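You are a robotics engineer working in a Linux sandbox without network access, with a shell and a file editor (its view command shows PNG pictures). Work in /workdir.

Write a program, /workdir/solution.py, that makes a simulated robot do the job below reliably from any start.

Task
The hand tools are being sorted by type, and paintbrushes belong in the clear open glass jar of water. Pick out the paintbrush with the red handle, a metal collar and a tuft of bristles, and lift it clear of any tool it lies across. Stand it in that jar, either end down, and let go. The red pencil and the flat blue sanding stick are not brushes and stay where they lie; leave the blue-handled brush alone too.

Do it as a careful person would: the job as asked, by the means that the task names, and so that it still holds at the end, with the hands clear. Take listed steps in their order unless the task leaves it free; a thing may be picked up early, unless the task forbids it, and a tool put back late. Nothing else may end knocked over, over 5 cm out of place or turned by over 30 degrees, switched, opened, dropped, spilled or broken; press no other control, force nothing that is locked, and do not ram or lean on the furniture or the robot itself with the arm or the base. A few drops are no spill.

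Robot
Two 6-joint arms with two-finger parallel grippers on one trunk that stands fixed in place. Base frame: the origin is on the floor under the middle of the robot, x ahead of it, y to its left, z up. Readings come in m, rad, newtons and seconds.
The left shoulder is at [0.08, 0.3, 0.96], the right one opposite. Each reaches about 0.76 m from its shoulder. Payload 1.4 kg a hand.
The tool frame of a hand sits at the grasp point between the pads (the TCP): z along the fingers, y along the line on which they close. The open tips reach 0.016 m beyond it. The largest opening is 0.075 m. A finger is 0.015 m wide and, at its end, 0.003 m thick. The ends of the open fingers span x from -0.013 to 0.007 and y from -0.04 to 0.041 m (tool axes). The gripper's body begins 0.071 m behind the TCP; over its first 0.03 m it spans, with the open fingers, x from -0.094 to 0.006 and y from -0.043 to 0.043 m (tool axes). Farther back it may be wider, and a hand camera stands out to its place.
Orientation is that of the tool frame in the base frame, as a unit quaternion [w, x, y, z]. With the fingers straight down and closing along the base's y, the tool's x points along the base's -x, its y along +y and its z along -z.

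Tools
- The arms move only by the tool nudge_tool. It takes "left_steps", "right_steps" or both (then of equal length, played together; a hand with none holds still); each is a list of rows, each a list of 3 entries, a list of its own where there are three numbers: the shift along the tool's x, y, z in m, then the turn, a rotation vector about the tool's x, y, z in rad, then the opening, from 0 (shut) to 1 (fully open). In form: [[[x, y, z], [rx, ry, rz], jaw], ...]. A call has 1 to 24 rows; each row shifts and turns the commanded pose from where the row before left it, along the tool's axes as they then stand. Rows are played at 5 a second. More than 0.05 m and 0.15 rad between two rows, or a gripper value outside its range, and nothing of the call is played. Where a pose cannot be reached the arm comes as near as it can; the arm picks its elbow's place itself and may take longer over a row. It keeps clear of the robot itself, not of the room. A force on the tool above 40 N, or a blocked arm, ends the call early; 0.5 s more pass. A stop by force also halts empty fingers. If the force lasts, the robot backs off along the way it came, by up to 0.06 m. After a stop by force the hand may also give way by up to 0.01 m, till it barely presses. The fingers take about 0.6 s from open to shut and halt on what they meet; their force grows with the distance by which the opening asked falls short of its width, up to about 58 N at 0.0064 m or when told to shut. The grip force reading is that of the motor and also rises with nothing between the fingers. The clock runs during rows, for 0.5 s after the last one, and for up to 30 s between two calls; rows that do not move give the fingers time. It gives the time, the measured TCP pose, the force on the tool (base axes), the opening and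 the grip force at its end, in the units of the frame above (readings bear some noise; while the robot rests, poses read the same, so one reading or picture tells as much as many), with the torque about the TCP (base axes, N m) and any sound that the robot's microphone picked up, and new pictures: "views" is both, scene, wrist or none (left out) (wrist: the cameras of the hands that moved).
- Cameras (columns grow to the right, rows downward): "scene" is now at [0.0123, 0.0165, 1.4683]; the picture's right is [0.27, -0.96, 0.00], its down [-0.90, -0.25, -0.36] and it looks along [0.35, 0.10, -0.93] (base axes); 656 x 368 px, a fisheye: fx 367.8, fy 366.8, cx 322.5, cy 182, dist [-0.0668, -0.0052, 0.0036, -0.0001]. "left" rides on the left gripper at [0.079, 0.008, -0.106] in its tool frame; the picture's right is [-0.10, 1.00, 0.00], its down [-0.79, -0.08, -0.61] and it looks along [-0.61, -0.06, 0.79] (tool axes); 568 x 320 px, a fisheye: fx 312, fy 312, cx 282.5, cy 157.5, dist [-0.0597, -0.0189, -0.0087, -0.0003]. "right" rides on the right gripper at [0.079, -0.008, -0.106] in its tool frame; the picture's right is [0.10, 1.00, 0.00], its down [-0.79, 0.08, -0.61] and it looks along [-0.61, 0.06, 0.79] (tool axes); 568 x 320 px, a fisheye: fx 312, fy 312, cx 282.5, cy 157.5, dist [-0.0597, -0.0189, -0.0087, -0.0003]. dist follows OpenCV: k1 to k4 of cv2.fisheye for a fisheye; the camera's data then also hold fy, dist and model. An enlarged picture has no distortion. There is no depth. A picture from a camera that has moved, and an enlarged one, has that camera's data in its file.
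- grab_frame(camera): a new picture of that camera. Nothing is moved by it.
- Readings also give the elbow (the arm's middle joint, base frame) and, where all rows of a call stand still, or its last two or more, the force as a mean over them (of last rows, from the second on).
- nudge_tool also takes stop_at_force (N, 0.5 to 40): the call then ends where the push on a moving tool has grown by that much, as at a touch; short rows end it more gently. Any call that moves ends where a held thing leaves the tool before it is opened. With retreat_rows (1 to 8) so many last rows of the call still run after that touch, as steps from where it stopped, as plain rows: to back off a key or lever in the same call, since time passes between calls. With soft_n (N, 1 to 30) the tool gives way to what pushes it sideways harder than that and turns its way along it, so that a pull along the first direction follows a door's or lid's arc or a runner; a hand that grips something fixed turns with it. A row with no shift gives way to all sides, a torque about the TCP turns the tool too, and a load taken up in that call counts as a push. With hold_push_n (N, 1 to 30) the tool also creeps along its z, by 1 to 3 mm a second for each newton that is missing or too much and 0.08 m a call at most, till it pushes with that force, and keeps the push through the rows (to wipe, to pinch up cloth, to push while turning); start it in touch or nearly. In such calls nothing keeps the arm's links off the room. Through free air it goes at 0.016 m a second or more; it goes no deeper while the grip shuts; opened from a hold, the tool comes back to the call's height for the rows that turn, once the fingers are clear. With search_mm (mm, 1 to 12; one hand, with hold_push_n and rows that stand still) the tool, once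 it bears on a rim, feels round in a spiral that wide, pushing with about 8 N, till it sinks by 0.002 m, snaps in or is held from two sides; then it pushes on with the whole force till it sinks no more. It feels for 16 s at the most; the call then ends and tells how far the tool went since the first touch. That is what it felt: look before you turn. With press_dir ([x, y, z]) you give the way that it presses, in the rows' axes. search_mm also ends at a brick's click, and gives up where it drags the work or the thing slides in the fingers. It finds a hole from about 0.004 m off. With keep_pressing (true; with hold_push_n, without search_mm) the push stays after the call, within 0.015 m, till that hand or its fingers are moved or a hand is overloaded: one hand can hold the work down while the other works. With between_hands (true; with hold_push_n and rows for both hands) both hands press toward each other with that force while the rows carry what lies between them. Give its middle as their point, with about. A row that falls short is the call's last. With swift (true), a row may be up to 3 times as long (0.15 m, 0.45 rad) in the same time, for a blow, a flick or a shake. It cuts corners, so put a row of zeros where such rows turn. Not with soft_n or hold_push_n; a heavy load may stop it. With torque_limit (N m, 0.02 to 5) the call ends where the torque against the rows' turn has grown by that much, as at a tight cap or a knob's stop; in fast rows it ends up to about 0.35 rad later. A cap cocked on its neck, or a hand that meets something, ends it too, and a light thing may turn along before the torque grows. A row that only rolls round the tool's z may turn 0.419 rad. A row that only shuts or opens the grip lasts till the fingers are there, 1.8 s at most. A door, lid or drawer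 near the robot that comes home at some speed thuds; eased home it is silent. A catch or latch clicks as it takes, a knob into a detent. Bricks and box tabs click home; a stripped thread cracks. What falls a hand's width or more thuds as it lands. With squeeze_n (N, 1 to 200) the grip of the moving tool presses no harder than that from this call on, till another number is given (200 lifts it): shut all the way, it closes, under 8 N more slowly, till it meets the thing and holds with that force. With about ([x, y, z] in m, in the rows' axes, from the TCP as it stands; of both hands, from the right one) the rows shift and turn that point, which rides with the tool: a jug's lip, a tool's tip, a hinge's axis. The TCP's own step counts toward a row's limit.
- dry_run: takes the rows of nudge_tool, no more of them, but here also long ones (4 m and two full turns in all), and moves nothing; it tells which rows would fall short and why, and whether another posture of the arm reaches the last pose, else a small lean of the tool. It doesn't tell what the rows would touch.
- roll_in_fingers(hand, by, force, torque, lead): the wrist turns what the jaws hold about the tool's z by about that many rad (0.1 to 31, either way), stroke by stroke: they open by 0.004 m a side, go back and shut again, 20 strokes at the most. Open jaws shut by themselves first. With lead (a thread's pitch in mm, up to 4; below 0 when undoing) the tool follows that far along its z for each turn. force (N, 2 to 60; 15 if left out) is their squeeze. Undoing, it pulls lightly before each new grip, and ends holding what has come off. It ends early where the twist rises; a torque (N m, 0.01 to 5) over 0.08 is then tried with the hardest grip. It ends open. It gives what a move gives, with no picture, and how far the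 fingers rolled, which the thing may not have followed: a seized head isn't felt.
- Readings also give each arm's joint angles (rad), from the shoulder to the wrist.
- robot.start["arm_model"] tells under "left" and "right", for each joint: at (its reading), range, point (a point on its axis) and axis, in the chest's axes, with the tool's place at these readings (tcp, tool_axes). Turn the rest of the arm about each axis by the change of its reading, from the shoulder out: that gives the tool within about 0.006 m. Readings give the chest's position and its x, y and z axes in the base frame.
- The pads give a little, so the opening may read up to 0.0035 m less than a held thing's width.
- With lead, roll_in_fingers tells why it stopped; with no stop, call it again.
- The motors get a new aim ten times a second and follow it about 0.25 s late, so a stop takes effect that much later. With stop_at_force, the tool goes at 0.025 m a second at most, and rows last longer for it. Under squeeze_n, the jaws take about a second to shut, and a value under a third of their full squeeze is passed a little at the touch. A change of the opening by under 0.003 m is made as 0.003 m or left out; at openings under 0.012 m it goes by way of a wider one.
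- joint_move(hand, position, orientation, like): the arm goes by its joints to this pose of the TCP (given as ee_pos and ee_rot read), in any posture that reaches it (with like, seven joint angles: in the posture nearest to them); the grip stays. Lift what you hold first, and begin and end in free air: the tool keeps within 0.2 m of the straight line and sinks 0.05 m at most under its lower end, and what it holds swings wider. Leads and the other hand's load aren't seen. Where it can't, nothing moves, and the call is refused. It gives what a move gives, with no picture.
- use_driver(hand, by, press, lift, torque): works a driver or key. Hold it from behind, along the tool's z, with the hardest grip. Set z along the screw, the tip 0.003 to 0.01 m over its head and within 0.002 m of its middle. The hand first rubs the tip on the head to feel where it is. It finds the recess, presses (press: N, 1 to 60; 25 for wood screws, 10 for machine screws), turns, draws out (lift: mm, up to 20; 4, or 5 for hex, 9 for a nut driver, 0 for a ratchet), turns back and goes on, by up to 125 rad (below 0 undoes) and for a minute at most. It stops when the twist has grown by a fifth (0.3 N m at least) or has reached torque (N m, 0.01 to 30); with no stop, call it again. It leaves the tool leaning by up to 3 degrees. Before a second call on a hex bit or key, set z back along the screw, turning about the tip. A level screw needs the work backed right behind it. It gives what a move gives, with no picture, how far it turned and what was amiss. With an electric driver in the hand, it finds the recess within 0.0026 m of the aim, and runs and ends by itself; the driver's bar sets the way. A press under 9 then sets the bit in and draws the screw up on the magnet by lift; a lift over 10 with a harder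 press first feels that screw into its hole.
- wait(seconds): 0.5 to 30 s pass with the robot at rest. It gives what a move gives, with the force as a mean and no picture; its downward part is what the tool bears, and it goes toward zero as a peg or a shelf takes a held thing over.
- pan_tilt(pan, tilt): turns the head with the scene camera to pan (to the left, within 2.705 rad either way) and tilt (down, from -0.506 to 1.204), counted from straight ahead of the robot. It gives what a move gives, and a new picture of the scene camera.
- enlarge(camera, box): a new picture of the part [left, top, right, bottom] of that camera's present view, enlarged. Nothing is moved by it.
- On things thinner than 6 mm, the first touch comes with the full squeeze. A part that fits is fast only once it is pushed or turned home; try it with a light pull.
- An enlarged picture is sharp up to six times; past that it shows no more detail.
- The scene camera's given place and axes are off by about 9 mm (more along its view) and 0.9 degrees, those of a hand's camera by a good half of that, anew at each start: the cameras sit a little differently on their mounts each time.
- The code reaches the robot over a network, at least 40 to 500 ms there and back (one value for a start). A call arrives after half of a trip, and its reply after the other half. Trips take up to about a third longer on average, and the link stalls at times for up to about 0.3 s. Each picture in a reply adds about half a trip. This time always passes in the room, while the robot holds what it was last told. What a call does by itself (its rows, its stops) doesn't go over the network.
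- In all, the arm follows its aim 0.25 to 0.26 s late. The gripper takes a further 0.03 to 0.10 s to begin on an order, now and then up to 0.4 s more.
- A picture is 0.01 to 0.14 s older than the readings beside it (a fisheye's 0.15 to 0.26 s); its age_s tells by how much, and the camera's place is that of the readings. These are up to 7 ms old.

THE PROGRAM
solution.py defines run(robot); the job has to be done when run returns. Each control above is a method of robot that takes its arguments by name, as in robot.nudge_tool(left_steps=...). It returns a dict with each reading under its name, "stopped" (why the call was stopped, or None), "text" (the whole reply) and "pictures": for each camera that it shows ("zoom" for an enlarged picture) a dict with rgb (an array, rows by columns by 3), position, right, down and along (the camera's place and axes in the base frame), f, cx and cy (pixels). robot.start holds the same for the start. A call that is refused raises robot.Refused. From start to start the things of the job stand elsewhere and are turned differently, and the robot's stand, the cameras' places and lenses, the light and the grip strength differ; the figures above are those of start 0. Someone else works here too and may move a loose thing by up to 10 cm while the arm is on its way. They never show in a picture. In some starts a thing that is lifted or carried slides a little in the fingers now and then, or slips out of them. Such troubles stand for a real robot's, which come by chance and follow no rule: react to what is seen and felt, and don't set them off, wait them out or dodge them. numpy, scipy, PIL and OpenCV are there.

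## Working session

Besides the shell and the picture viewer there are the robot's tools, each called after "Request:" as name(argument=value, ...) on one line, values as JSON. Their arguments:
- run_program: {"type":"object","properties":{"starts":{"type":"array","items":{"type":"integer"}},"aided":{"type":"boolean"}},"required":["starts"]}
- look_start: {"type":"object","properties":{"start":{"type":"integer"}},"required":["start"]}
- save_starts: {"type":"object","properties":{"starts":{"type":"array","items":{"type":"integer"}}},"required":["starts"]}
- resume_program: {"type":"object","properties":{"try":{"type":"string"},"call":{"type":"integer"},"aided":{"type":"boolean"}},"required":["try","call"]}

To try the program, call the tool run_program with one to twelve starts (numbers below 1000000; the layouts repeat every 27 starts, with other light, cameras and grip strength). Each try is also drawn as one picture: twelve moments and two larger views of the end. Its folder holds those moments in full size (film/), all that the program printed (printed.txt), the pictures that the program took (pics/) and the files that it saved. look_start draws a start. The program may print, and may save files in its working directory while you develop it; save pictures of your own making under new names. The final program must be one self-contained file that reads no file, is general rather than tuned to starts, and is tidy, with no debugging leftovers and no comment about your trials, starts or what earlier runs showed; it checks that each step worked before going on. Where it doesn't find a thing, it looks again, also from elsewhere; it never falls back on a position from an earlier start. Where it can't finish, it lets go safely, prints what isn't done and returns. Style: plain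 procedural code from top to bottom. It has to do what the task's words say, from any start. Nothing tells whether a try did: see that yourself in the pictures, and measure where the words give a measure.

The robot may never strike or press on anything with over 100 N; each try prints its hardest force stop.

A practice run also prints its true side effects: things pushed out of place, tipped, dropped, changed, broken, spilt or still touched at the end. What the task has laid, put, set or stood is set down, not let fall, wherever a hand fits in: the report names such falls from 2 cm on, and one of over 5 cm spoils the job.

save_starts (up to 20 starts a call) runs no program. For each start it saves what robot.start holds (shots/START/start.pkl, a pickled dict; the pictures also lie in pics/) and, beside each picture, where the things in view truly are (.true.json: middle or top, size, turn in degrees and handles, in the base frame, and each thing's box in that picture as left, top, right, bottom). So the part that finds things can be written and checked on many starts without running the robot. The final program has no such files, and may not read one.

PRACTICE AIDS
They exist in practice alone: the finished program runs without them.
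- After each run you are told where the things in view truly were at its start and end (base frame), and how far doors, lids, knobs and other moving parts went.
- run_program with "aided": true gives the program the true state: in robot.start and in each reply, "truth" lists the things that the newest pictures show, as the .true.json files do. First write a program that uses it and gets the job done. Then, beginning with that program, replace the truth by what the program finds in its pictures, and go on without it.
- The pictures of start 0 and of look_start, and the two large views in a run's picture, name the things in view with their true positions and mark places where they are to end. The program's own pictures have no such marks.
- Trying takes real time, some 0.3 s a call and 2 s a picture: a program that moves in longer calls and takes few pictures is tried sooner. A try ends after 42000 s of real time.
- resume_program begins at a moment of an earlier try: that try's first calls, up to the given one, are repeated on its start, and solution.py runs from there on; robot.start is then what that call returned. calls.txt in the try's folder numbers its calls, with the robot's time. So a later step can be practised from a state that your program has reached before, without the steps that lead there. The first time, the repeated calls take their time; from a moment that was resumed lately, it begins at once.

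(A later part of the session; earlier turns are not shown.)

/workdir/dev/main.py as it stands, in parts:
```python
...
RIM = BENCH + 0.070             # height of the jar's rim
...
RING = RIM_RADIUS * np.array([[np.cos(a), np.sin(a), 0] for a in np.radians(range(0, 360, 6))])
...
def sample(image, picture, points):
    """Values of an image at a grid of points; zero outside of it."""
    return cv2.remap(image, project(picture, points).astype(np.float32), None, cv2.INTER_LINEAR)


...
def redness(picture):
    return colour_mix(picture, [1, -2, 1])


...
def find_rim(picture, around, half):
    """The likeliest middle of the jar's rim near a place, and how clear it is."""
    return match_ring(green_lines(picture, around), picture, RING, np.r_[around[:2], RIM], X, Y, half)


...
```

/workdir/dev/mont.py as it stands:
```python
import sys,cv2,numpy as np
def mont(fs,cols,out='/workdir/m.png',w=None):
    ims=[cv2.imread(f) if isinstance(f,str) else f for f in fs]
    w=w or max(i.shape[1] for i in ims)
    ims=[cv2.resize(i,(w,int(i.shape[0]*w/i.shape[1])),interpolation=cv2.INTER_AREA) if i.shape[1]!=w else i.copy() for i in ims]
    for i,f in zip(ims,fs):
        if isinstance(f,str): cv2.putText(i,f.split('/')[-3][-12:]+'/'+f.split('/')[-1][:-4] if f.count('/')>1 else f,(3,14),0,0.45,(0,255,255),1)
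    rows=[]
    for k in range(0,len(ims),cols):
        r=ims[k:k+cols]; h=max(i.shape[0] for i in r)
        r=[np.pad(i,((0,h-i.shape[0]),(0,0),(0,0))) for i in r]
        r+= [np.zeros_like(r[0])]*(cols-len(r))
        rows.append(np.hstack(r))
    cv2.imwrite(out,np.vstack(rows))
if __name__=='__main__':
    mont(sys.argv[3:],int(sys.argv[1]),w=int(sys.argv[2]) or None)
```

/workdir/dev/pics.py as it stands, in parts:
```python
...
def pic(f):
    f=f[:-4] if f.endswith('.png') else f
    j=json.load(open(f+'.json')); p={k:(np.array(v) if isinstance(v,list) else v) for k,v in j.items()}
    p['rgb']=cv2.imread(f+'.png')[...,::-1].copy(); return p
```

```bash
cd /workdir; cat runs/016_start103/log.txt | head -120; cat runs/016_start103/printed.txt | head -40; cat dev/harness.py
```

```text
MODE carry
  rim [ 0.617 -0.174  0.87 ] 0.59
  bar scene [[0.513, 0.064, 0.807], [0.489, 0.197, 0.807]] 0.135 False False ((13.0), (13.0), -0.01)
  bar scene [[0.489, 0.197, 0.807], [0.513, 0.064, 0.807]] 0.135 False False ((13.0), (13.0), 0.0)
  bar scene [[0.614, 0.072, 0.807], [0.613, 0.202, 0.807]] 0.13 False False ((12.0), (14.0), -0.02)
  bar scene [[0.613, 0.202, 0.807], [0.614, 0.072, 0.807]] 0.13 True True ((6.0), (11.0), 0.32)
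  stand left [0.17 0.98 0.  ] [ 0.74 -0.66 -0.12] room 0.58 view 0.021 broadside 0.73 gap 0.031
grip {'hand': 'left', 'tuft_down': True, 'flip': 1, 'pitch': (0.3490658503988659), 'length': 0.13, 'sure': True, 'cost': (0.12088711051931564)} 0.260513450678862
  move left 18.9 [0.5906 0.1929 0.9065] [-0.0011 -0.0029  0.0002] 0.0041
  tips [[-0.0046, 0.0246], [-0.0036, -0.023]] 0.0451
  track [[0.613, 0.1824, 0.807], [0.6103, 0.0908, 0.807]] (True, False) ((6.0), (11.0), 0.0) [ 0.0002 -0.0207  0.    ]
  move left 20.5 [0.6012 0.1627 0.8706] [0.0021 0.0006 0.0011] 0.003
  track [[0.6156, 0.1765, 0.807], [0.6125, 0.0687, 0.807]] (True, False) ((5.0), (11.0), 0.0) [ 0.0027 -0.0059  0.    ]
  move left 21.9 [0.6069 0.1475 0.8499] [0.0005 0.     0.0034] 0.0047
  track [[0.6173, 0.1747, 0.807], [0.6139, 0.0592, 0.807]] (True, False) ((5.0), (11.0), 0.0) [ 0.0017 -0.0018  0.    ]
  move left 23.5 [0.6098 0.1428 0.8396] [ 0.0004 -0.0005 -0.0005] 0.0011
  touch [0.616  0.1308 0.8103] [ 0.0062 -0.012  -0.0293] [-11.5, 2.1, 1.1]
  touch [0.6191 0.1292 0.8103] [ 0.0031 -0.0016  0.    ] [-7.6, 2.0, 4.6]
  track [[0.6224, 0.1751, 0.7993], [0.6188, 0.0511, 0.7993]] (True, False) ((6.0), (11.0), 0.0) [0.0051 0.0003 0.    ]
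  between [-0.0057  0.0004  0.0098]
  shut 0.0048 [0.6235 0.1246 0.8066] [-0.0084  0.      0.008 ]
  rim [ 0.617 -0.174  0.87 ] 0.61
  stand left [0.17 0.98 0.  ] [ 0.73 -0.67 -0.14] room 0.60 view 0.019 broadside 0.73 gap 0.026
  watch right [60. 20.] room 0.52 view 0.051 crossing 0.69 apart 0.168
FAKE drop 0.0
  rim [ 0.617 -0.174  0.87 ] 0.61
  bar scene [[0.617, -0.014, 0.807], [0.683, 0.095, 0.807]] 0.128 False False ((12.25), (13.0), 0.01)
  bar scene [[0.683, 0.095, 0.807], [0.617, -0.014, 0.807]] 0.128 True True ((6.0), (11.0), 0.23)
  stand right [-0.94 -0.34  0.  ] [ 0.31  0.87 -0.39] room 0.41 view 0.033 broadside 0.45 gap 0.028
  stand right [-0.94 -0.34  0.  ] [ 0.31  0.87 -0.39] room 0.42 view 0.026 broadside 0.45 gap 0.015
grip {'hand': 'right', 'tuft_down': False, 'flip': -1, 'pitch': (-0.6632251157578453), 'length': 0.12, 'sure': True, 'cost': (0.6033412980532344)} 0.31863134435637247
  move right 68.3 [ 0.5659 -0.0486  0.8776] [-0.002   0.001  -0.0112] 0.0132
  tips [[0.0043, -0.0323], [0.0039, 0.0234]] 0.0451
  track [[0.7523, 0.1393, 0.807], [0.6614, 0.0032, 0.807]] (False, False) ((10.25), (13.0), -0.38) [0.0446 0.0177 0.    ]
  rim [ 0.617 -0.174  0.87 ] 0.61
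  bar scene [[0.617, -0.014, 0.807], [0.683, 0.095, 0.807]] 0.128 False False ((13.0), (13.0), 0.0)
  bar scene [[0.683, 0.095, 0.807], [0.617, -0.014, 0.807]] 0.128 True True ((6.0), (11.0), 0.23)
  stand right [-0.94 -0.34  0.  ] [ 0.31  0.87 -0.39] room 0.41 view 0.033 broadside 0.45 gap 0.028
  stand right [-0.94 -0.34  0.  ] [ 0.31  0.87 -0.39] room 0.42 view 0.026 broadside 0.45 gap 0.015
grip {'hand': 'right', 'tuft_down': False, 'flip': -1, 'pitch': (-0.6632251157578453), 'length': 0.12, 'sure': True, 'cost': (0.7547605073953707)} 0.3200505536985089
  move right 87.2 [ 0.5678 -0.0463  0.8789] [-0.0003  0.0031 -0.0099] 0.012
  tips [[0.0043, -0.0318], [0.0043, 0.0238]] 0.0451
  track [[0.7481, 0.1354, 0.807], [0.6596, 0.0019, 0.807]] (False, False) ((11.0), (14.0), -0.4) [0.0426 0.0162 0.    ]
  rim [ 0.617 -0.174  0.87 ] 0.6
  bar scene [[0.617, -0.014, 0.807], [0.683, 0.095, 0.807]] 0.128 False False ((12.25), (13.0), 0.01)
  bar scene [[0.683, 0.095, 0.807], [0.617, -0.014, 0.807]] 0.128 True True ((6.0), (11.0), 0.22)
  stand right [-0.94 -0.34  0.  ] [ 0.31  0.87 -0.39] room 0.41 view 0.033 broadside 0.45 gap 0.028
  stand right [-0.94 -0.34  0.  ] [ 0.31  0.87 -0.39] room 0.42 view 0.026 broadside 0.45 gap 0.015
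grip {'hand': 'right', 'tuft_down': False, 'flip': -1, 'pitch': (-0.6632251157578453), 'length': 0.12, 'sure': True, 'cost': (0.9044895882549973)} 0.31977963455813535
  move right 105.8 [ 0.5676 -0.0476  0.8776] [-0.0004  0.0018 -0.0112] 0.013
  tips [[0.0039, -0.0319], [0.0039, 0.0239]] 0.0451
  track [[0.7515, 0.1382, 0.807], [0.6612, 0.0032, 0.807]] (False, False) ((11.0), (13.0), -0.39) [0.0442 0.0175 0.    ]
  rim [ 0.617 -0.174  0.87 ] 0.6
  bar scene [[0.617, -0.015, 0.807], [0.684, 0.095, 0.807]] 0.128 False False ((12.25), (13.0), 0.0)
  bar scene [[0.684, 0.095, 0.807], [0.617, -0.015, 0.807]] 0.128 True True ((6.0), (11.0), 0.23)
  stand right [-0.94 -0.34  0.  ] [ 0.31  0.87 -0.39] room 0.41 view 0.033 broadside 0.45 gap 0.028
  stand right [-0.94 -0.34  0.  ] [ 0.31  0.87 -0.39] room 0.42 view 0.026 broadside 0.45 gap 0.015
grip {'hand': 'right', 'tuft_down': False, 'flip': -1, 'pitch': (-0.6632251157578453), 'length': 0.12, 'sure': True, 'cost': (1.0521994582111447)} 0.3174895045142828
  move right 124.8 [ 0.565  -0.0492  0.8747] [-0.0028  0.0004 -0.0141] 0.0169
  tips [[0.0034, 0.0239], [0.0038, -0.0323]] 0.0454
  track [[0.7552, 0.1413, 0.807], [0.6637, 0.0051, 0.807]] (False, False) ((10.0), (13.0), -0.4) [0.047  0.0196 0.    ]
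  rim [ 0.617 -0.174  0.87 ] 0.6
  bar scene [[0.617, -0.015, 0.807], [0.683, 0.095, 0.807]] 0.128 False False ((12.25), (13.0), 0.0)
  bar scene [[0.683, 0.095, 0.807], [0.617, -0.015, 0.807]] 0.128 True True ((6.0), (11.0), 0.23)
  stand right [-0.94 -0.34  0.  ] [ 0.31  0.87 -0.39] room 0.41 view 0.033 broadside 0.45 gap 0.028
  stand right [-0.94 -0.34  0.  ] [ 0.31  0.87 -0.39] room 0.42 view 0.026 broadside 0.45 gap 0.015
grip {'hand': 'right', 'tuft_down': False, 'flip': -1, 'pitch': (-0.6632251157578453), 'length': 0.12, 'sure': True, 'cost': (1.2019589055636006)} 0.3172489518667388
  move right 143.5 [ 0.5682 -0.0467  0.8776] [ 0.0004  0.003  -0.0112] 0.0131
  tips [[0.0039, -0.0319], [0.0038, 0.0235]] 0.0448
  track [[0.7517, 0.1391, 0.807], [0.6613, 0.0032, 0.807]] (True, False) ((10.0), (14.0), -0.4) [0.0446 0.0177 0.    ]
  rim [ 0.617 -0.174  0.87 ] 0.6
  bar scene [[0.617, -0.014, 0.807], [0.683, 0.095, 0.807]] 0.128 False False ((12.25), (13.0), 0.0)
  bar scene [[0.683, 0.095, 0.807], [0.617, -0.014, 0.807]] 0.128 True True ((6.0), (11.0), 0.22)
  stand right [-0.94 -0.34  0.  ] [ 0.31  0.87 -0.39] room 0.41 view 0.033 broadside 0.45 gap 0.028
  stand right [-0.94 -0.34  0.  ] [ 0.31  0.87 -0.39] room 0.42 view 0.026 broadside 0.45 gap 0.015
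grip {'hand': 'right', 'tuft_down': False, 'flip': -1, 'pitch': (-0.6632251157578453), 'length': 0.12, 'sure': True, 'cost': (1.354145717823132)} 0.31943576412627
  move right 162.3 [ 0.57   -0.0472  0.8806] [ 0.002   0.0022 -0.0082] 0.0098
  tips [[0.0043, -0.032], [0.0039, 0.0237]] 0.0451
  track [[0.7474, 0.134, 0.807], [0.659, 0.0012, 0.807]] (False, False) ((10.0), (13.0), -0.36) [0.042  0.0154 0.    ]
  rim [ 0.617 -0.174  0.87 ] 0.6
  bar scene [[0.617, -0.015, 0.807], [0.684, 0.095, 0.807]] 0.128 False False ((13.0), (13.0), 0.0)
  bar scene [[0.684, 0.095, 0.807], [0.617, -0.015, 0.807]] 0.128 True True ((6.0), (11.0), 0.23)
  stand right [-0.94 -0.34  0.  ] [ 0.31  0.87 -0.39] room 0.41 view 0.033 broadside 0.45 gap 0.028
  stand right [-0.94 -0.34  0.  ] [ 0.31  0.87 -0.39] room 0.42 view 0.026 broadside 0.45 gap 0.015
grip {'hand': 'right', 'tuft_down': False, 'flip': -1, 'pitch': (-0.6632251157578453), 'length': 0.12, 'sure': True, 'cost': (1.5022655379600092)} 0.31755558426314734
  move right 180.7 [ 0.5701 -0.0473  0.8784] [ 0.0023  0.0023 -0.0104] 0.0121
  tips [[0.0034, -0.0318], [0.0033, 0.0238]] 0.0451
  track [[0.7508, 0.1386, 0.807], [0.6609, 0.0037, 0.807]] (False, False) ((11.0), (13.0), -0.4) [0.0441 0.0182 0.    ]
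  rim [ 0.617 -0.174  0.87 ] 0.6
MODE carry
The brush isn't where it was seen, or can't be reached there.
The brush isn't where it was seen, or can't be reached there.
The brush isn't where it was seen, or can't be reached there.
The brush isn't where it was seen, or can't be reached there.
The brush isn't where it was seen, or can't be reached there.
The brush isn't where it was seen, or can't be reached there.
The brush isn't where it was seen, or can't be reached there.
Not done: the brush could not be stood in the jar.


# practice harness: fakes troubles to exercise the recovery paths
import zlib
_run, _travel, _lift, _lower, _jar, _brush, _measure, _aim = run, travel, lift, lower_into_jar, look_for_jar, look_for_brush, measure_held_brush, aim_at_jar
H = SimpleNamespace(mode=None, done=False, n=0)

def _drop(bot, hand):
    H.done = True
    set_jaws(bot, hand, 0.35); set_jaws(bot, hand, SHUT, 6)
    log("FAKE drop", bot.now[hand + "_grip_width"])

def _slide(hold):
    H.done = True
    a, d = H.rng.uniform(-0.35, 0.35), H.rng.uniform(-0.015, 0.015)
    if H.mode == "lateslide": a /= 3
    length = np.linalg.norm(hold.tip - hold.pinch) + d
    hold.down = Rotation.from_rotvec(a * Y).apply(hold.down); hold.tip = hold.pinch + length * hold.down
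    log("FAKE slide", np.degrees(a), d); print("FAKE slide", round(np.degrees(a)), round(d, 3))

def run(robot):
    seed = zlib.crc32(robot.start["pictures"]["scene"]["rgb"][::40, ::40].tobytes())
    jar = [t for t in robot.start["truth"] if t["name"] == "rinse jar"]
    H.rng = np.random.default_rng(seed); H.mode = MODES[seed % len(MODES)]; H.done = False; H.n = 0
    print("MODE", H.mode); log("MODE", H.mode)
    _run(robot)

def travel(bot, hand, position, rotation, tip=None):
    if tip is not None and not H.done and H.mode in ("lift", "carry"):
        if H.mode == "carry":
            p, R = hand_pose(bot.now, hand); f = H.rng.uniform(0.25, 0.8)
            _travel(bot, hand, p + f * (position - p), R * Rotation.from_rotvec(f * (R.inv() * rotation).as_rotvec()), tip)
        _drop(bot, hand)
    return _travel(bot, hand, position, rotation, tip)

def measure_held_brush(bot, hand, hold, rim):
    r = _measure(bot, hand, hold, rim)
    if H.mode == "hover" and not H.done: _drop(bot, hand)
    return r

def lower_into_jar(bot, hand, *a):
    if H.mode == "lower" and not H.done: _drop(bot, hand)
    if H.mode == "lateslide" and not H.done: _slide(a[0])
    return _lower(bot, hand, *a)

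def aim_at_jar(bot, hand, hold):
    if H.mode == "slide" and not H.done: _slide(hold)
    if H.mode == "lay" and H.n < 3:
        H.n += 1; return None
    return _aim(bot, hand, hold)

def _off():
    a = H.rng.uniform(0, 6.28); return H.rng.uniform(0.04, 0.1) * np.array([np.cos(a), np.sin(a), 0])

def look_for_jar(bot):
    r = _jar(bot)
    if H.mode == "jar" and not H.done and SHUT in bot.jaw.values():
        H.done = True; r = r + _off(); log("FAKE jar", r)
    return r

def look_for_brush(bot):
    r = _brush(bot)
    if H.mode == "brush" and not H.done:
        H.done = True; r = r[0] + _off(), r[1], r[2]; log("FAKE brush", r[0])
    return r
```

```bash
cd /workdir; sed -n 296,470p dev/main.py
```

```text
        try:
            bot.now = bot.robot.nudge_tool(**{hand + "_steps": rows[first:first + 24]}, **options)
        except bot.robot.Refused as refusal:
            print(f"A move of the {hand} hand was refused: {refusal}")
            return False
        __import__("pickle").dump((hand, rows[first:first + 24], options, {k: v for k, v in bot.now.items() if k != "pictures"}), open("moves.pkl", "ab"))  # DEBUG
        if bot.now["stopped"]:
            print(f"The {hand} hand was stopped: {bot.now['stopped']}")
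            return False
    return True


def set_jaws(bot, hand, opening, rows=3, **options):
    bot.jaw[hand] = opening
    return play(bot, hand, [(np.zeros(3), np.zeros(3))] * rows, **options)


def follow(bot, hand, poses, step):
    """Go through the poses in straight lines."""
    position, rotation = hand_pose(bot.now, hand)
    steps = []
    for next_position, next_rotation in poses:
        shift, turn = next_position - position, (rotation.inv() * next_rotation).as_rotvec()
        count = 1 + int(max(np.linalg.norm(shift) / step, np.linalg.norm(turn) / 0.13))
        for row in range(count):
            steps.append(((rotation * Rotation.from_rotvec(turn * row / count)).inv().apply(shift / count), turn / count))
        position, rotation = next_position, next_rotation
    return play(bot, hand, steps)


def move(bot, hand, position, rotation, step=0.03, within=0.02):
    """Go straight to a pose and make up for the arm's sag and friction; False if it isn't reached."""
    for repeat in range(6):
        if not follow(bot, hand, [(position, rotation)], step):
            return False
        here, facing = hand_pose(bot.now, hand)
        miss = np.linalg.norm(here - position) + 0.1 * (facing.inv() * rotation).magnitude()
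        log("  move", hand, bot.now["t"], here, (here - position).round(4), round(miss, 4))  # DEBUG
        if miss < within or repeat and miss > 0.05:
            break
    return miss < 0.02


def travel(bot, hand, position, rotation, tip=None):
    """Go a long way by the joints, in an arc that keeps the hand and a held brush above the jar."""
    goal, room = inverse(bot, hand, position[None], rotation)
    if room[0] < 0 or not lift(bot, hand):
        return False
    start = joint_angles(bot, hand)
    part = np.linspace(0, 1, 4 + int(np.abs(goal - start).max() / 0.09))[:, None]
    for rise in np.arange(0, 0.6, 0.05):
        positions, rotations, _, _ = forward(bot, hand, start + part * (goal - start) - rise * np.sin(np.pi * part) * np.eye(6)[1])
        height = bench_gap(hand_spheres(positions, rotations))
        if tip is not None:
            height = np.minimum(height, (positions + rotations.apply(tip))[:, 2] - BENCH)
        if height.min() >= min(height[0], height[-1], RIM - BENCH + 0.09) - 0.002:
            break
    if not follow(bot, hand, zip(positions[1:], rotations[1:]), 0.04):
        return False
    return np.linalg.norm(hand_pose(bot.now, hand)[0] - position) < 0.015 or move(bot, hand, position, rotation)


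def raised(hand, positions):
    """Places above the height of the jar, and a little nearer to the shoulder for the sake of reach."""
    return positions * [1, 1, 0] + (RIM + 0.08) * UP + 0.04 * unit(([0.06, 0.3 * SIDE[hand], 0] - positions) * [1, 1, 0])


def lift(bot, hand):
    """Draw a low hand back along its fingers and up over the height of the jar; False if it stays low."""
    for step in (0.015, 0.05, 0.05):        # a stretched arm needs a long first step to come back within reach
        position, rotation = hand_pose(bot.now, hand)
        if position[2] > RIM + 0.035:
            return True
        back = position - rotation.apply([0, 0, 0.04])
        follow(bot, hand, [(back, rotation), (raised(hand, back), rotation)], step)
    return hand_pose(bot.now, hand)[0][2] > RIM + 0.035


def park(bot, hand):
    """Take an empty hand out to its side, off the head camera's view of the bench."""
    position = np.array([0.34, 0.42 * SIDE[hand], RIM + 0.1])
    if np.linalg.norm(hand_pose(bot.now, hand)[0] - position) > 0.03 and lift(bot, hand):
        bot.jaw[hand] = OPEN
        travel(bot, hand, position, DOWNWARD)


def touch_bench(bot, hand):
    """Creep along the fingers until they rest on the bench; False if they don't get there."""
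    for press, rows in enumerate((12, 5, 5, 5, 5)):
        before = hand_pose(bot.now, hand)[0]
        if not set_jaws(bot, hand, bot.jaw[hand], rows, hold_push_n=3):
            return False
        after = hand_pose(bot.now, hand)[0]
        log("  touch", after, (after - before).round(4), bot.now[hand + "_wrist_force"])  # DEBUG
        if before[2] - after[2] < 0.002 and after[2] < BENCH + FINGERTIP + 0.012 + 0.006 * press:
            return True     # the higher the hand reads, the longer it has to stay put to count
    return False


def holds_brush(bot, hand):
    return bot.jaw[hand] == SHUT and 0.001 < bot.now[hand + "_grip_width"] < 0.0085


# ---------------------------------------------------------------- looking

def turn_head(bot, pan, tilt):
    bot.now = bot.robot.pan_tilt(pan=pan, tilt=tilt)
    bot.head = bot.now["pictures"]["scene"]


def camera_at(bot, hand, position, rotation):
    """A hand's camera with the tool in that pose."""
    first_position, first_rotation = hand_pose(bot.robot.start, hand)
    return moved_camera(bot.robot.start["pictures"][hand], first_position, position, rotation * first_rotation.inv())


def close_up(bot, camera, point, radius):
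    """An enlarged picture of what lies within the radius of a point."""
    view = bot.head if camera == "scene" else camera_at(bot, camera, *hand_pose(bot.now, camera))
    size = np.array(view["rgb"].shape[1::-1])
    half = np.clip(view["f"] * radius / np.linalg.norm(point - view["position"]), 55, size.min() / 2)
    middle = np.clip(project(view, point - bot.shift[camera] * (camera == "scene")), half, size - half)
    box = [int(edge) for edge in (*(middle - half), *(middle + half))]
    picture = bot.robot.enlarge(camera=camera, box=box)["pictures"]["zoom"]
    shift = bot.shift[camera] if camera == "scene" else hand_pose(bot.now, camera)[1].apply(bot.shift[camera])
    return dict(picture, position=picture["position"] + shift, box=box)


def bench_views(bot, first):
    """Overlapping views of the bench (camera, middle, picture): from the head, then from each hand if both are free."""
    for pan, tilt, middles in ((0, 0.85, [(0.57, 0.14), (0.57, -0.14)]),
                               (0.3, 0.8, [(0.55, 0.38), (0.68, 0.17), (0.55, 0)]),
                               (-0.3, 0.8, [(0.55, -0.38), (0.68, -0.17), (0.55, 0)])):
        if bot.head is None or not np.allclose(bot.now["head pan, tilt"], [pan * first, tilt], atol=0.015):
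            turn_head(bot, pan * first, tilt)
        for middle in np.c_[middles, np.full(len(middles), LYING)] * [1, first, 1]:
            yield "scene", middle, close_up(bot, "scene", middle, 0.23)
    for hand in OTHER if SHUT not in bot.jaw.values() else []:
        park(bot, OTHER[hand])
        inward = Rotation.from_rotvec(-SIDE[hand] * UP) * DOWNWARD
        if travel(bot, hand, np.array([0.5, 0.16 * SIDE[hand], RIM + 0.13]), inward):
            middle = np.array([0.58, 0, LYING])
            yield hand, middle, close_up(bot, hand, middle, 0.23)


def see_rim(picture, around, half):
    rim, clearness = find_rim(picture, around, half)
    log("  rim", rim.round(4), round(float(clearness), 2))  # DEBUG
    return rim if clearness > 0.38 else None


def look_for_jar(bot):
    """The middle of the jar's rim, or None."""
    for camera, middle, picture in bench_views(bot, -1):
        guess, clearness = find_rim(picture, middle, 0.22)
        rim = see_rim(close_up(bot, camera, guess, 0.1), guess, 0.03) if clearness > 0.25 else None
        if rim is not None:
            return rim
    return None


def look_for_brush(bot):
    """The lying brush's handle (thin end, collar end), its picture and whether it is beyond doubt; or None."""
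    doubtful, longest = None, 0.04
    for camera, middle, overview in bench_views(bot, 1):
        bars = [bar for bar in find_red_bars(overview, middle, X, Y, 0.26)[::2] if np.linalg.norm(bar[1] - bar[0]) > 0.04]
        for rough in sorted(bars, key=lambda bar: -sum(brush_marks(overview, bar) + brush_marks(overview, bar[::-1]))):
            picture = close_up(bot, camera, rough.mean(0), 0.14)
            for bar in find_red_bars(picture, rough.mean(0), X, Y, 0.14):
                tapers, tufted = brush_marks(picture, bar)
                axis, length = unit(bar[1] - bar[0]), np.linalg.norm(bar[1] - bar[0])
                log("  bar", camera, bar.round(3).tolist(), round(length, 3), tapers, tufted, brush_marks.last)  # DEBUG
                thin = bar[1] - HANDLE * axis if tufted else bar[0]
                handle = np.array([thin, thin + HANDLE * axis])
                if tapers and tufted and abs(length - HANDLE) < 0.02:
```

```bash
cd /workdir; sed -n 470,622p dev/main.py; ls runs/016_start103 runs/016_start103/pics | head -60
```

```text
                if tapers and tufted and abs(length - HANDLE) < 0.02:
                    return handle, picture, True
                if (tufted or tapers and length > 0.07) and longest < length < HANDLE + 0.012:
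                    doubtful, longest = (handle, picture, False), length
    return doubtful


def bar_miss(bar, point, axis):
    """How badly a bar fits the line through a point along an axis."""
    direction = unit(bar[1] - bar[0])
    return np.linalg.norm(np.cross(point - bar[0], direction)) + 0.08 * np.linalg.norm(direction - axis)


def track_lying_brush(bot, grip, handle):
    """The handle as the hand's camera sees it, if it still lies about where it did; or None."""
    hand, end = grip.hand, int(not grip.tuft_down)      # the end nearer to the fingers is the one in view
    position, rotation = hand_pose(bot.now, hand)
    picture = close_up(bot, hand, position + rotation.apply([0.012, 0, 0.03]), 0.1)
    if not bot.shift[hand].any():
        error = fingertip_error(picture, position, rotation, bot.now[hand + "_grip_width"])
        if error is not None:
            bot.shift[hand] = -error
            picture["position"] = picture["position"] - rotation.apply(error)
    middle, axis = handle.mean(0), unit(handle[1] - handle[0])
    bars = [bar for bar in find_red_bars(picture, middle, X, Y, 0.14) if unit(bar[1] - bar[0]) @ axis > 0.97]
    for bar in sorted(bars, key=lambda bar: bar_miss(bar, middle, axis)):
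        direction = unit(bar[1] - bar[0])
        log("  track", bar.round(4).tolist(), brush_marks(picture, bar), brush_marks.last, (bar[end] - handle[end]).round(4))  # DEBUG
        if brush_marks(picture, bar)[end] and np.linalg.norm(bar[end] - handle[end]) < 0.06:
            grip.sure = True
            return bar[end] + np.outer(np.arange(2) - end, HANDLE * direction)
        if grip.sure and bar_miss(bar, middle, axis) < 0.03 and np.linalg.norm(bar[end] - handle[end]) < 0.045:
            return bar[0] + np.outer((handle - bar[0]) @ direction, direction)      # a finger hides the end
    return None


def sight_plane(picture, bar):
    """Axes of the plane that holds a bar and the camera that saw it."""
    axis = unit(bar[1] - bar[0])
    return axis, unit(np.cross(axis, np.cross(axis, bar[0] - picture["position"])))


def measure_held_brush(bot, hand, hold, rim):
    """Update the hold from two cameras; gives the rim's place and the side view, or None."""
    position, rotation = hand_pose(bot.now, hand)
    down = rotation.apply(hold.down)
    red_end = position + rotation.apply(hold.tip) - hold.bare * down
    middle = red_end - 0.025 * down
    above = close_up(bot, "scene", (middle + rim) / 2, 0.13)
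    rim = see_rim(above, rim, 0.04)
    if rim is None:
        return None
    beside = align_on_rim(close_up(bot, OTHER[hand], (middle + rim) / 2, 0.125), rim)
    if beside is None:
        return None

    plane = facing_plane(above, middle)
    seen_down = unit(down @ np.transpose(plane) @ plane)
    bars = [bar for bar in find_red_bars(above, middle, *plane, 0.09) if bar_miss(bar, middle, seen_down) < 0.07]
    if not bars:
        log("  no bar from above")  # DEBUG
        return None
    bar = min(bars, key=lambda bar: bar_miss(bar, middle, seen_down))
    bars = [bar for bar in find_red_bars(beside, bar.mean(0), *sight_plane(above, bar), 0.12)
            if bar_miss(bar, middle, down) < 0.07 and np.linalg.norm(bar[1] - red_end) < 0.07]
    if not bars:
        log("  no bar from beside")  # DEBUG
        return None
    bar = min(bars, key=lambda bar: bar_miss(bar, middle, down))

    # The handle runs through the fingers; what it misses them by is the head camera's error.
    down = unit(bar[1] - bar[0])
    pinch = position + rotation.apply(hold.pinch)
    error = bar[1] + down * (pinch[2] - bar[1][2]) / down[2] - pinch
    log("  measured: end moved", (bar[1] - red_end).round(4), "turned", np.degrees(np.linalg.norm(down - rotation.apply(hold.down))).round(1), "error", error.round(4), "middle-rim", (bar[1] + (hold.bare - 0.087) * down - rim).round(4), down.round(3), [np.subtract(b["centre"], j["centre"]) - [0, 0, 0.034] for t in [bot.robot.grab_frame(camera=OTHER[hand]).get("truth")] if t for b in t for j in t if b["name"] == "red paintbrush" and j["name"] == "rinse jar"] if "truth" in bot.robot.start else "")  # DEBUG
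    bot.shift["scene"] = bot.shift["scene"] - error
    hold.down = rotation.inv().apply(down)
    hold.tip = rotation.inv().apply(bar[1] + hold.bare * down - error - position)
    return rim - error, dict(beside, position=beside["position"] - error)


def held_in_jar(bot, hand, hold, rim, earlier):
    """Whether the side view shows the jar unmoved since the earlier picture, and the handle in its mouth."""
    zoom = bot.robot.enlarge(camera=OTHER[hand], box=earlier["box"])["pictures"]["zoom"]
    picture = dict(earlier, rgb=zoom["rgb"])
    before, now = (sample(green_lines(view, rim), view, rim + RING[None]).mean() for view in (earlier, picture))
    plane = facing_plane(picture, rim)
    down = unit(hand_pose(bot.now, hand)[1].apply(hold.down) @ np.transpose(plane) @ plane)
    log("  held_in_jar", round(float(before), 2), round(float(now), 2), [round(bar_miss(bar, rim, down), 4) for bar in find_red_bars(picture, rim, *plane, 0.08)])  # DEBUG
    return now > 0.4 * before and any(bar_miss(bar, rim, down) < JAR_RADIUS
                                      for bar in find_red_bars(picture, rim, *plane, 0.08))


# ---------------------------------------------------------------- choosing poses

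def grip_pose(bot, hand, point, along, pitch, rim):
    """The best reachable tool pose that pinches a lying handle at a point, and its cost; or None.

    The tool's x runs along the handle, with the fingers pitched forward along it. Rolling the hand
    about the handle gains reach, but lifts one finger off the bench.
    """
    rolls = np.radians(np.arange(-32, 33, 4))
    upright = Rotation.from_matrix(np.c_[along, np.cross(along, UP), -UP]) * Rotation.from_rotvec(pitch * Y)
    rotations = Rotation.from_rotvec(np.outer(rolls, along)) * upright
    positions = point - rotations.apply([0, 0, PINCH])
    stages = [positions, positions - rotations.apply([0, 0, 0.1]), raised(hand, positions)]
    room = inverse(bot, hand, np.concatenate(stages), Rotation.concatenate([rotations] * 3))[1].reshape(3, -1).min(0)
    gap = np.min([jar_gap(hand_spheres(stage, rotations), rim) for stage in stages], 0)
    fine = (room > 0.1) & (gap > 0.02) & (bench_gap(hand_spheres(positions, rotations)[:, 2:]) > 0.015)
    cost = (np.interp(np.abs(rolls), [0, 0.3, 0.6], [0, 0.3, 2.1]) + np.interp(room, [0.1, 0.2, 0.3, 0.5], [0.9, 0.2, 0.06, 0])
            + np.interp(gap, [0.02, 0.045], [0.4, 0]))
    best = np.argmin(np.where(fine, cost, np.inf))
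    return (positions[best], rotations[best], cost[best]) if fine[best] else None


def times_tried(bot, rotations):
    """How often a hand has been at the jar in each of these rotations, or in one much like it."""
    return sum((rotations * tried.inv()).magnitude() < 0.3 for tried in bot.tried_rotations)


def foot_place(rim, lean):
    """Where on the jar's bottom the low end of a brush that leans this way is to stand."""
    return np.r_[rim[:2], FOOT_HEIGHT] - FOOT_OFFSET * lean


def stand_pose(bot, hand, hold, rim):
    """How best to stand the held brush in the jar (tool rotation, the arm's spheres, score), or None."""
    headings, spins = np.radians(list(product(range(0, 360, 20), range(0, 360, 12)))).T
    leans = np.c_[np.cos(headings), np.sin(headings), np.zeros(len(headings))]
    hanging = Rotation.align_vectors([-UP], [hold.down])[0]
    rotations = Rotation.from_rotvec(LEAN * np.cross(UP, leans)) * Rotation.from_rotvec(np.outer(spins, UP)) * hanging
    positions = foot_place(rim, leans) - rotations.apply(hold.tip)
    spheres = hand_spheres(positions, rotations)
    gap = np.minimum(bench_gap(spheres) - 0.01, jar_gap(spheres, rim))
    keep = (gap > 0.014) & (rotations.apply(UP)[:, 0] > -0.2)
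    if not keep.any():
        return None
    rotations, positions, gap = rotations[keep], positions[keep], gap[keep]
    angles, room = inverse(bot, hand, rim + HOVER * UP - rotations.apply(hold.tip), rotations)
    room = np.minimum(room, inverse(bot, hand, positions, rotations)[1])
    spheres, eye, downs = arm_spheres(bot, hand, angles), bot.head["position"], rotations.apply(hold.down)
    shown = [rim + HOVER * UP - length * downs for length in (hold.bare, hold.bare + 0.035)] + [rim]
    view = np.min([sight_gap(spheres, eye, target) for target in shown], 0)
    broadside = np.linalg.norm(np.cross(downs, unit(rim - eye)), axis=1)
    score = np.minimum(room, 0.6) + 25 * np.minimum(view, 0.02) + np.minimum(broadside, 0.8) + 10 * np.minimum(gap, 0.03)
    best = np.argmax(np.where(room > 0.25, score - 0.2 * times_tried(bot, rotations), -np.inf))
    log("  stand", hand, leans[keep][best].round(2), rotations[best].apply(UP).round(2), "room %.2f view %.3f broadside %.2f gap %.3f" % (room[best], view[best], broadside[best], gap[best]))  # DEBUG
    return (rotations[best], spheres[best], score[best]) if room[best] > 0.25 else None


def watch_pose(bot, watcher, rim, down, busy):
    """A pose from which a free hand sees the jar's mouth across the head camera's view, or None."""
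    mount = camera_at(bot, watcher, np.zeros(3), Rotation.identity())
runs/016_start103:
calls.txt
film
film.png
log.txt
moves.pkl
pics
printed.txt
solution.py

runs/016_start103/pics:
000_left.json
000_left.png
000_right.json
000_right.png
000_scene.json
000_scene.png
001_scene.json
001_scene.png
002_zoom.json
002_zoom.png
003_zoom.json
003_zoom.png
004_zoom.json
004_zoom.png
005_zoom.json
005_zoom.png
013_zoom.json
013_zoom.png
015_zoom.json
015_zoom.png
017_zoom.json
017_zoom.png
022_zoom.json
022_zoom.png
029_zoom.json
029_zoom.png
030_zoom.json
030_zoom.png
042_zoom.json
042_zoom.png
043_zoom.json
043_zoom.png
044_zoom.json
044_zoom.png
045_zoom.json
045_zoom.png
046_zoom.json
046_zoom.png
050_zoom.json
050_zoom.png
055_zoom.json
055_zoom.png
056_zoom.json
056_zoom.png
057_zoom.json
057_zoom.png
058_zoom.json
058_zoom.png
059_zoom.json
```

```bash
cd /workdir; P=runs/016_start103/pics; python3 dev/mont.py 3 1500 $P/045_zoom.png $P/046_zoom.png $P/050_zoom.png; cat $P/050_zoom.json
```

```text
{"position": [0.4991, -0.1557, 0.9161], "right": [-0.8491, 0.4161, -0.3255], "down": [-0.1546, 0.3935, 0.9062], "along": [0.5052, 0.8198, -0.2698], "f": 422.6, "cx": 284.9, "cy": 277.7, "age_s": 0.176}
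```

View /workdir/m.png

```text
read_image /workdir/m.png failed: ret.returncode=1, ret.stderr=b'convert: the picture is 4500x1500 pixels; each side may be at most 4096\n'
```

```bash
cd /workdir; P=runs/016_start103/pics; python3 dev/mont.py 3 520 $P/045_zoom.png $P/046_zoom.png $P/050_zoom.png
```

```text
(no output)
```

View /workdir/m.png

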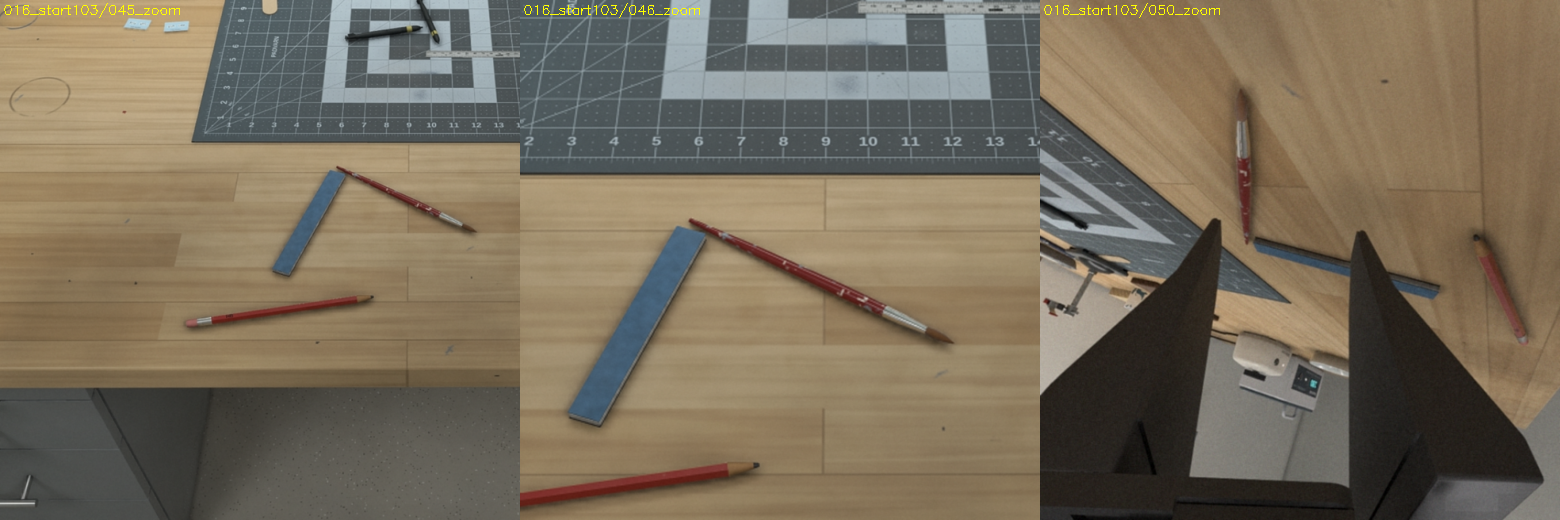

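```bash
cd /workdir; cut -c1-220 runs/016_start107/log.txt | sed -n 14,70p; cat runs/016_start107/printed.txt; ls runs/016_start107/pics/*.png | tail -42 | tr '\n' ' '
```

```text
  move left 19.5 [0.5633 0.206  0.8499] [0.0021 0.0022 0.0029] 0.0056
  track [[0.5685, 0.2292, 0.807], [0.568, 0.1298, 0.807]] (True, False) ((5.0), (11.0), 0.0) [ 0.0015 -0.0039  0.    ]
  move left 20.6 [0.5629 0.1974 0.8398] [-0.0007 -0.0001 -0.0007] 0.0012
  touch [0.5663 0.1873 0.8152] [ 0.0034 -0.0101 -0.0246] [-2.4, 1.9, 3.5]
  touch [0.5664 0.1873 0.815 ] [ 0.0001  0.     -0.0002] [-5.9, 1.9, 4.5]
  track [[0.5704, 0.2295, 0.804], [0.5703, 0.1196, 0.804]] (True, False) ((6.0), (11.0), 0.0) [0.0019 0.0003 0.    ]
  between [-0.0023 -0.0024  0.0114]
  shut 0.0045 [0.5665 0.1859 0.8127] [-0.0028  0.      0.008 ]
  rim [ 0.507 -0.188  0.87 ] 0.88
  stand left [0.5  0.87 0.  ] [ 0.56 -0.81 -0.18] room 0.91 view 0.027 broadside 0.76 gap 0.038
  watch right [60. 28.] room 0.50 view 0.056 crossing 0.78 apart 0.149
FAKE drop 0.0
  rim [ 0.507 -0.188  0.87 ] 0.88
  bar scene [[0.687, -0.002, 0.807], [0.575, -0.061, 0.807]] 0.126 True True ((8.0), (11.0), 0.28)
  stand right [-0.94 -0.34  0.  ] [ 0.31  0.87 -0.39] room 0.39 view 0.032 broadside 0.42 gap 0.028
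  stand right [-0.94 -0.34  0.  ] [ 0.31  0.87 -0.39] room 0.39 view 0.024 broadside 0.42 gap 0.015
  stand right [-0.17  0.98  0.  ] [ 0.14  0.62 -0.77] room 0.32 view 0.029 broadside 0.54 gap 0.032
grip {'hand': 'right', 'tuft_down': False, 'flip': -1, 'pitch': (-0.6632251157578453), 'length': 0.12, 'sure': True, 'cost': (0.5131576173963605)} 0.2284476636994985
  move right 62.4 [ 0.5301 -0.0838  0.8868] [ 0.004   0.0029 -0.0053] 0.008
  tips [[-0.0071, -0.0284], [-0.0072, 0.0222]] 0.045
  track [[0.7193, 0.0333, 0.807], [0.5894, -0.0405, 0.807]] (True, False) ((6.0), (9.0), -0.2) [0.0141 0.0204 0.    ]
  move right 63.5 [ 0.5392 -0.0685  0.8653] [-0.0038 -0.0016  0.0047] 0.0071
  track [[0.7081, 0.0276, 0.807], [0.5834, -0.0436, 0.807]] (True, False) ((5.0), (9.0), -0.17) [0.0135 0.008  0.    ]
  move right 64.6 [ 0.558  -0.0584  0.8437] [0.0017 0.0006 0.0028] 0.0044
  track [[0.7332, 0.0376, 0.807], [0.5932, -0.0414, 0.807]] (True, False) ((4.0), (8.0), -0.28) [0.0234 0.01   0.    ]
  move right 65.5 [ 0.5619 -0.0575  0.8361] [0.0005 0.0019 0.0007] 0.0028
  touch [ 0.5741 -0.0504  0.8213] [ 0.0122  0.0071 -0.0148] [-9.6, -5.4, 3.2]
  touch [ 0.5746 -0.0503  0.8211] [ 0.0005  0.0001 -0.0002] [-8.9, -4.8, 4.1]
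  track [[0.6726, 0.0007, 0.8101], [0.5805, -0.0507, 0.8101]] (False, False) ((7.0), (9.0), -0.14) [0.0093 0.0031 0.    ]
  between [ 0.0017 -0.0034  0.0125]
  shut 0.0052 [ 0.5862 -0.0427  0.821 ] [0.0129 0.     0.008 ]
  rim [ 0.507 -0.188  0.87 ] 0.57
  stand right [-1.  0.  0.] [ 0.36  0.77 -0.53] room 0.55 view 0.022 broadside 0.29 gap 0.023
  watch left [280.  20.] room 0.57 view 0.041 crossing 0.58 apart 0.123
  rim [ 0.507 -0.188  0.87 ] 0.89
  align 0.48 [-0.56 -0.77  0.49 -0.06  0.22]
  measured: end moved [ 0.0044 -0.0114 -0.0233] turned 6.4 error [0.0035 0.0012 0.    ] middle-rim [-0.028  -0.0041  0.1205] [ 0.397 -0.099 -0.913] [array([-0.029, -0.006,  0.119])]
  move right 88.3 [ 0.4477 -0.1908  1.0167] [-0.0004 -0.0013  0.0018] 0.0038
  rim [ 0.5035 -0.1892  0.87  ] 0.84
  align 0.49 [-0.84 -0.89  0.44 -0.04  0.05]
  measured: end moved [ 0.0005 -0.0034  0.0002] turned 0.6 error [-0.0002 -0.002   0.    ] middle-rim [-0.0351  0.0054  0.1011] [ 0.395 -0.096 -0.913] [array([-0.035,  0.004,  0.099])]
  move right 90.5 [ 0.4554 -0.1902  0.982 ] [-0.0007 -0.0005  0.0069] 0.0086
  move right 91.3 [ 0.4558 -0.1896  0.9749] [-0.0003  0.0001 -0.0002] 0.0006
  held_in_jar 0.49 0.42 [(0.161), (0.0014)]
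  move right 93.0 [ 0.4653 -0.1914  0.94  ] [0.0004 0.0004 0.0009] 0.0014
  held_in_jar 0.49 0.41 [(0.1665), (0.0076)]
  move right 94.0 [ 0.4646 -0.1913  0.9304] [-0.0003  0.0005 -0.0007] 0.0009
  held_in_jar 0.49 0.45 [(0.1707), (0.0124)]
  lowered [('red paintbrush', [0.488, -0.178, 0.884], [0.803, 0.965]), ('rinse jar', [0.506, -0.183, 0.836], [0.8, 0.872])]
  rim [ 0.507 -0.188  0.87 ] 0.91
  bar scene [[0.469, 0.087, 0.807], [0.445, 0.217, 0.807]] 0.133 False False ((13.0), (13.0), -0.01)
  bar scene [[0.445, 0.217, 0.807], [0.469, 0.087, 0.807]] 0.133 False False ((13.0), (13.0), -0.0)
  bar scene [[0.474, 0.091, 0.807], [0.45, 0.222, 0.807]] 0.133 False False ((13.0), (13.0), -0.01)
  bar scene [[0.45, 0.222, 0.807], [0.474, 0.091, 0.807]] 0.133 False False ((13.0), (13.0), -0.0)
  bar scene [[0.474, 0.091, 0.807], [0.45, 0.222, 0.807]] 0.133 False False ((13.0), (13.0), -0.01)
  bar scene [[0.45, 0.222, 0.807], [0.474, 0.091, 0.807]] 0.133 False False ((13.0), (13.0), -0.01)
  bar scene [[0.474, 0.091, 0.807], [0.45, 0.222, 0.807]] 0.133 False False ((13.0), (13.0), -0.01)
MODE carry
Not done: the brush wasn't found within reach.
runs/016_start107/pics/107_zoom.png runs/016_start107/pics/108_zoom.png runs/016_start107/pics/109_zoom.png runs/016_start107/pics/110_zoom.png runs/016_start107/pics/111_scene.png runs/016_start107/pics/112_zoom.png runs/016_start107/pics/113_zoom.png runs/016_start107/pics/114_zoom.png runs/016_start107/pics/115_zoom.png runs/016_start107/pics/116_zoom.png runs/016_start107/pics/117_zoom.png runs/016_start107/pics/118_scene.png runs/016_start107/pics/119_zoom.png runs/016_start107/pics/120_zoom.png runs/016_start107/pics/121_zoom.png runs/016_start107/pics/122_zoom.png runs/016_start107/pics/123_zoom.png runs/016_start107/pics/124_zoom.png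 runs/016_start107/pics/125_scene.png runs/016_start107/pics/126_zoom.png runs/016_start107/pics/127_zoom.png runs/016_start107/pics/128_zoom.png runs/016_start107/pics/129_zoom.png runs/016_start107/pics/130_scene.png runs/016_start107/pics/131_zoom.png runs/016_start107/pics/132_zoom.png runs/016_start107/pics/133_zoom.png runs/016_start107/pics/134_zoom.png runs/016_start107/pics/135_zoom.png runs/016_start107/pics/136_zoom.png runs/016_start107/pics/137_scene.png runs/016_start107/pics/138_zoom.png runs/016_start107/pics/139_zoom.png runs/016_start107/pics/140_zoom.png runs/016_start107/pics/141_zoom.png runs/016_start107/pics/142_zoom.png runs/016_start107/pics/143_zoom.png runs/016_start107/pics/144_scene.png runs/016_start107/pics/145_zoom.png runs/016_start107/pics/146_zoom.png runs/016_start107/pics/147_zoom.png runs/016_start107/pics/148_zoom.png 
```

```bash
cd /workdir; cut -c1-150 runs/016_start107/calls.txt | sed -n 72,104p; ls runs/016_start107/pics/*.png | sed -n 20,45p | tr '\n' ' '
```

```text
72 94.2 s grab_frame
73 95.6 s nudge_tool
74 97.1 s nudge_tool
75 99.5 s nudge_tool
76 103.9 s nudge_tool
77 108.6 s nudge_tool
78 108.7 s enlarge
79 108.8 s enlarge
80 108.9 s enlarge
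81 109.0 s enlarge
82 109.2 s enlarge
83 109.3 s enlarge
84 110.7 s pan_tilt
85 110.8 s enlarge
86 111.0 s enlarge
87 111.1 s enlarge
88 111.3 s enlarge
89 111.4 s enlarge
90 111.6 s enlarge
91 113.1 s pan_tilt
92 113.2 s enlarge
93 113.4 s enlarge
94 113.5 s enlarge
95 113.7 s enlarge
96 115.1 s pan_tilt
97 115.2 s enlarge
98 115.3 s enlarge
99 115.4 s enlarge
100 115.5 s enlarge
101 115.7 s enlarge
102 115.8 s enlarge
103 117.2 s pan_tilt
104 117.2 s enlarge
runs/016_start107/pics/049_zoom.png runs/016_start107/pics/051_zoom.png runs/016_start107/pics/053_zoom.png runs/016_start107/pics/058_zoom.png runs/016_start107/pics/064_zoom.png runs/016_start107/pics/065_zoom.png runs/016_start107/pics/069_zoom.png runs/016_start107/pics/070_zoom.png runs/016_start107/pics/071_left.png runs/016_start107/pics/074_zoom.png runs/016_start107/pics/075_zoom.png runs/016_start107/pics/076_left.png runs/016_start107/pics/079_zoom.png runs/016_start107/pics/081_zoom.png runs/016_start107/pics/084_zoom.png runs/016_start107/pics/085_left.png runs/016_start107/pics/093_zoom.png runs/016_start107/pics/094_zoom.png runs/016_start107/pics/095_zoom.png runs/016_start107/pics/096_zoom.png runs/016_start107/pics/097_zoom.png runs/016_start107/pics/098_zoom.png runs/016_start107/pics/099_scene.png runs/016_start107/pics/100_zoom.png runs/016_start107/pics/101_zoom.png runs/016_start107/pics/102_zoom.png 
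```

```bash
cd /workdir; P=runs/016_start107/pics; python3 dev/mont.py 3 520 $P/093_zoom.png $P/094_zoom.png $P/095_zoom.png
```

```text
(no output)
```

View /workdir/m.png

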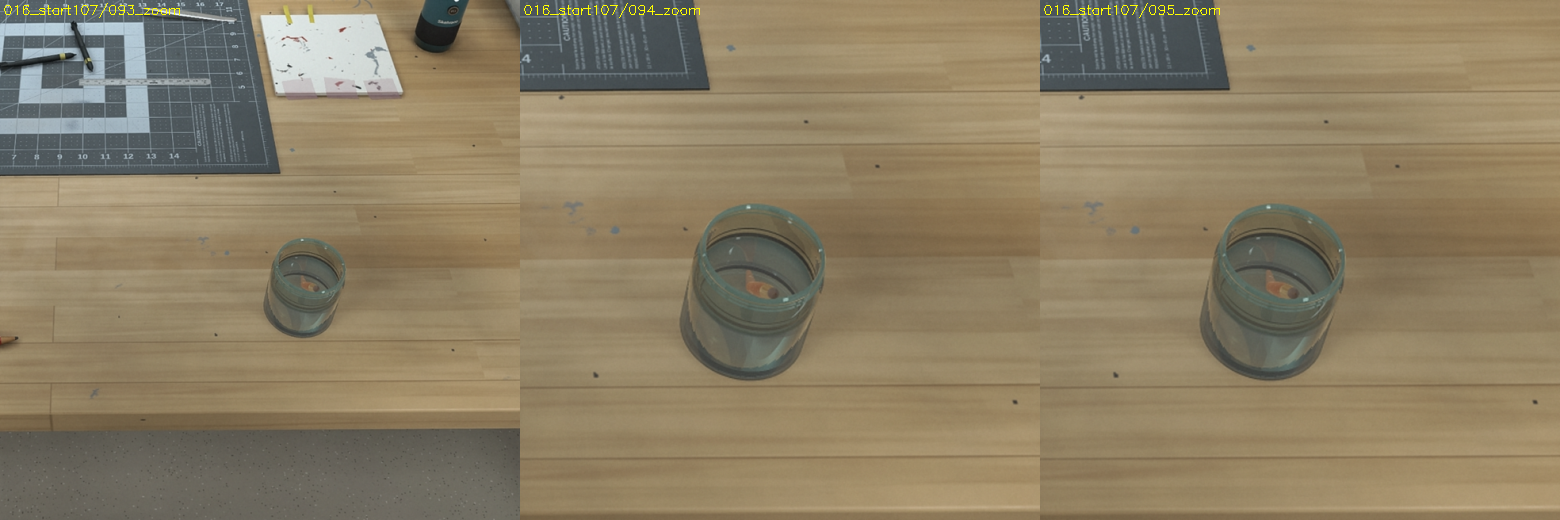

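```bash
cd /workdir/dev; cat pics.py; cat > t11.py <<'E'
import sys, glob, re, json, numpy as np
from main import *
from pics import pic
def val(p, rim):
    return sample(redness(p), p, rim + np.linspace(0, 1, 30)[:, None, None] * RING).max()
p = pic('../runs/016_start107/pics/095_zoom.png'); print('end-on', val(p, np.array([0.507,-0.188,0.87])))
out=[]
for d in sorted(glob.glob('../runs/01[0-6]*')):
    try:
        p = pic(d+'/pics/003_zoom.png')
    except Exception as e: continue
    c = p['position'] + p['along']*(RIM-p['position'][2])/p['along'][2]
    rim, s = find_rim(p, c, 0.05)
    if s>0.38: out.append(round(float(val(p, rim)),2))
print(sorted(out))
E
python3 t11.py
```

```text
import json,cv2,numpy as np,glob,sys
sys.path.insert(0,'/workdir')
def pic(f):
    f=f[:-4] if f.endswith('.png') else f
    j=json.load(open(f+'.json')); p={k:(np.array(v) if isinstance(v,list) else v) for k,v in j.items()}
    p['rgb']=cv2.imread(f+'.png')[...,::-1].copy(); return p
end-on 0.19998296
[0.04, 0.05, 0.05, 0.05, 0.08, 0.08, 0.08]
```

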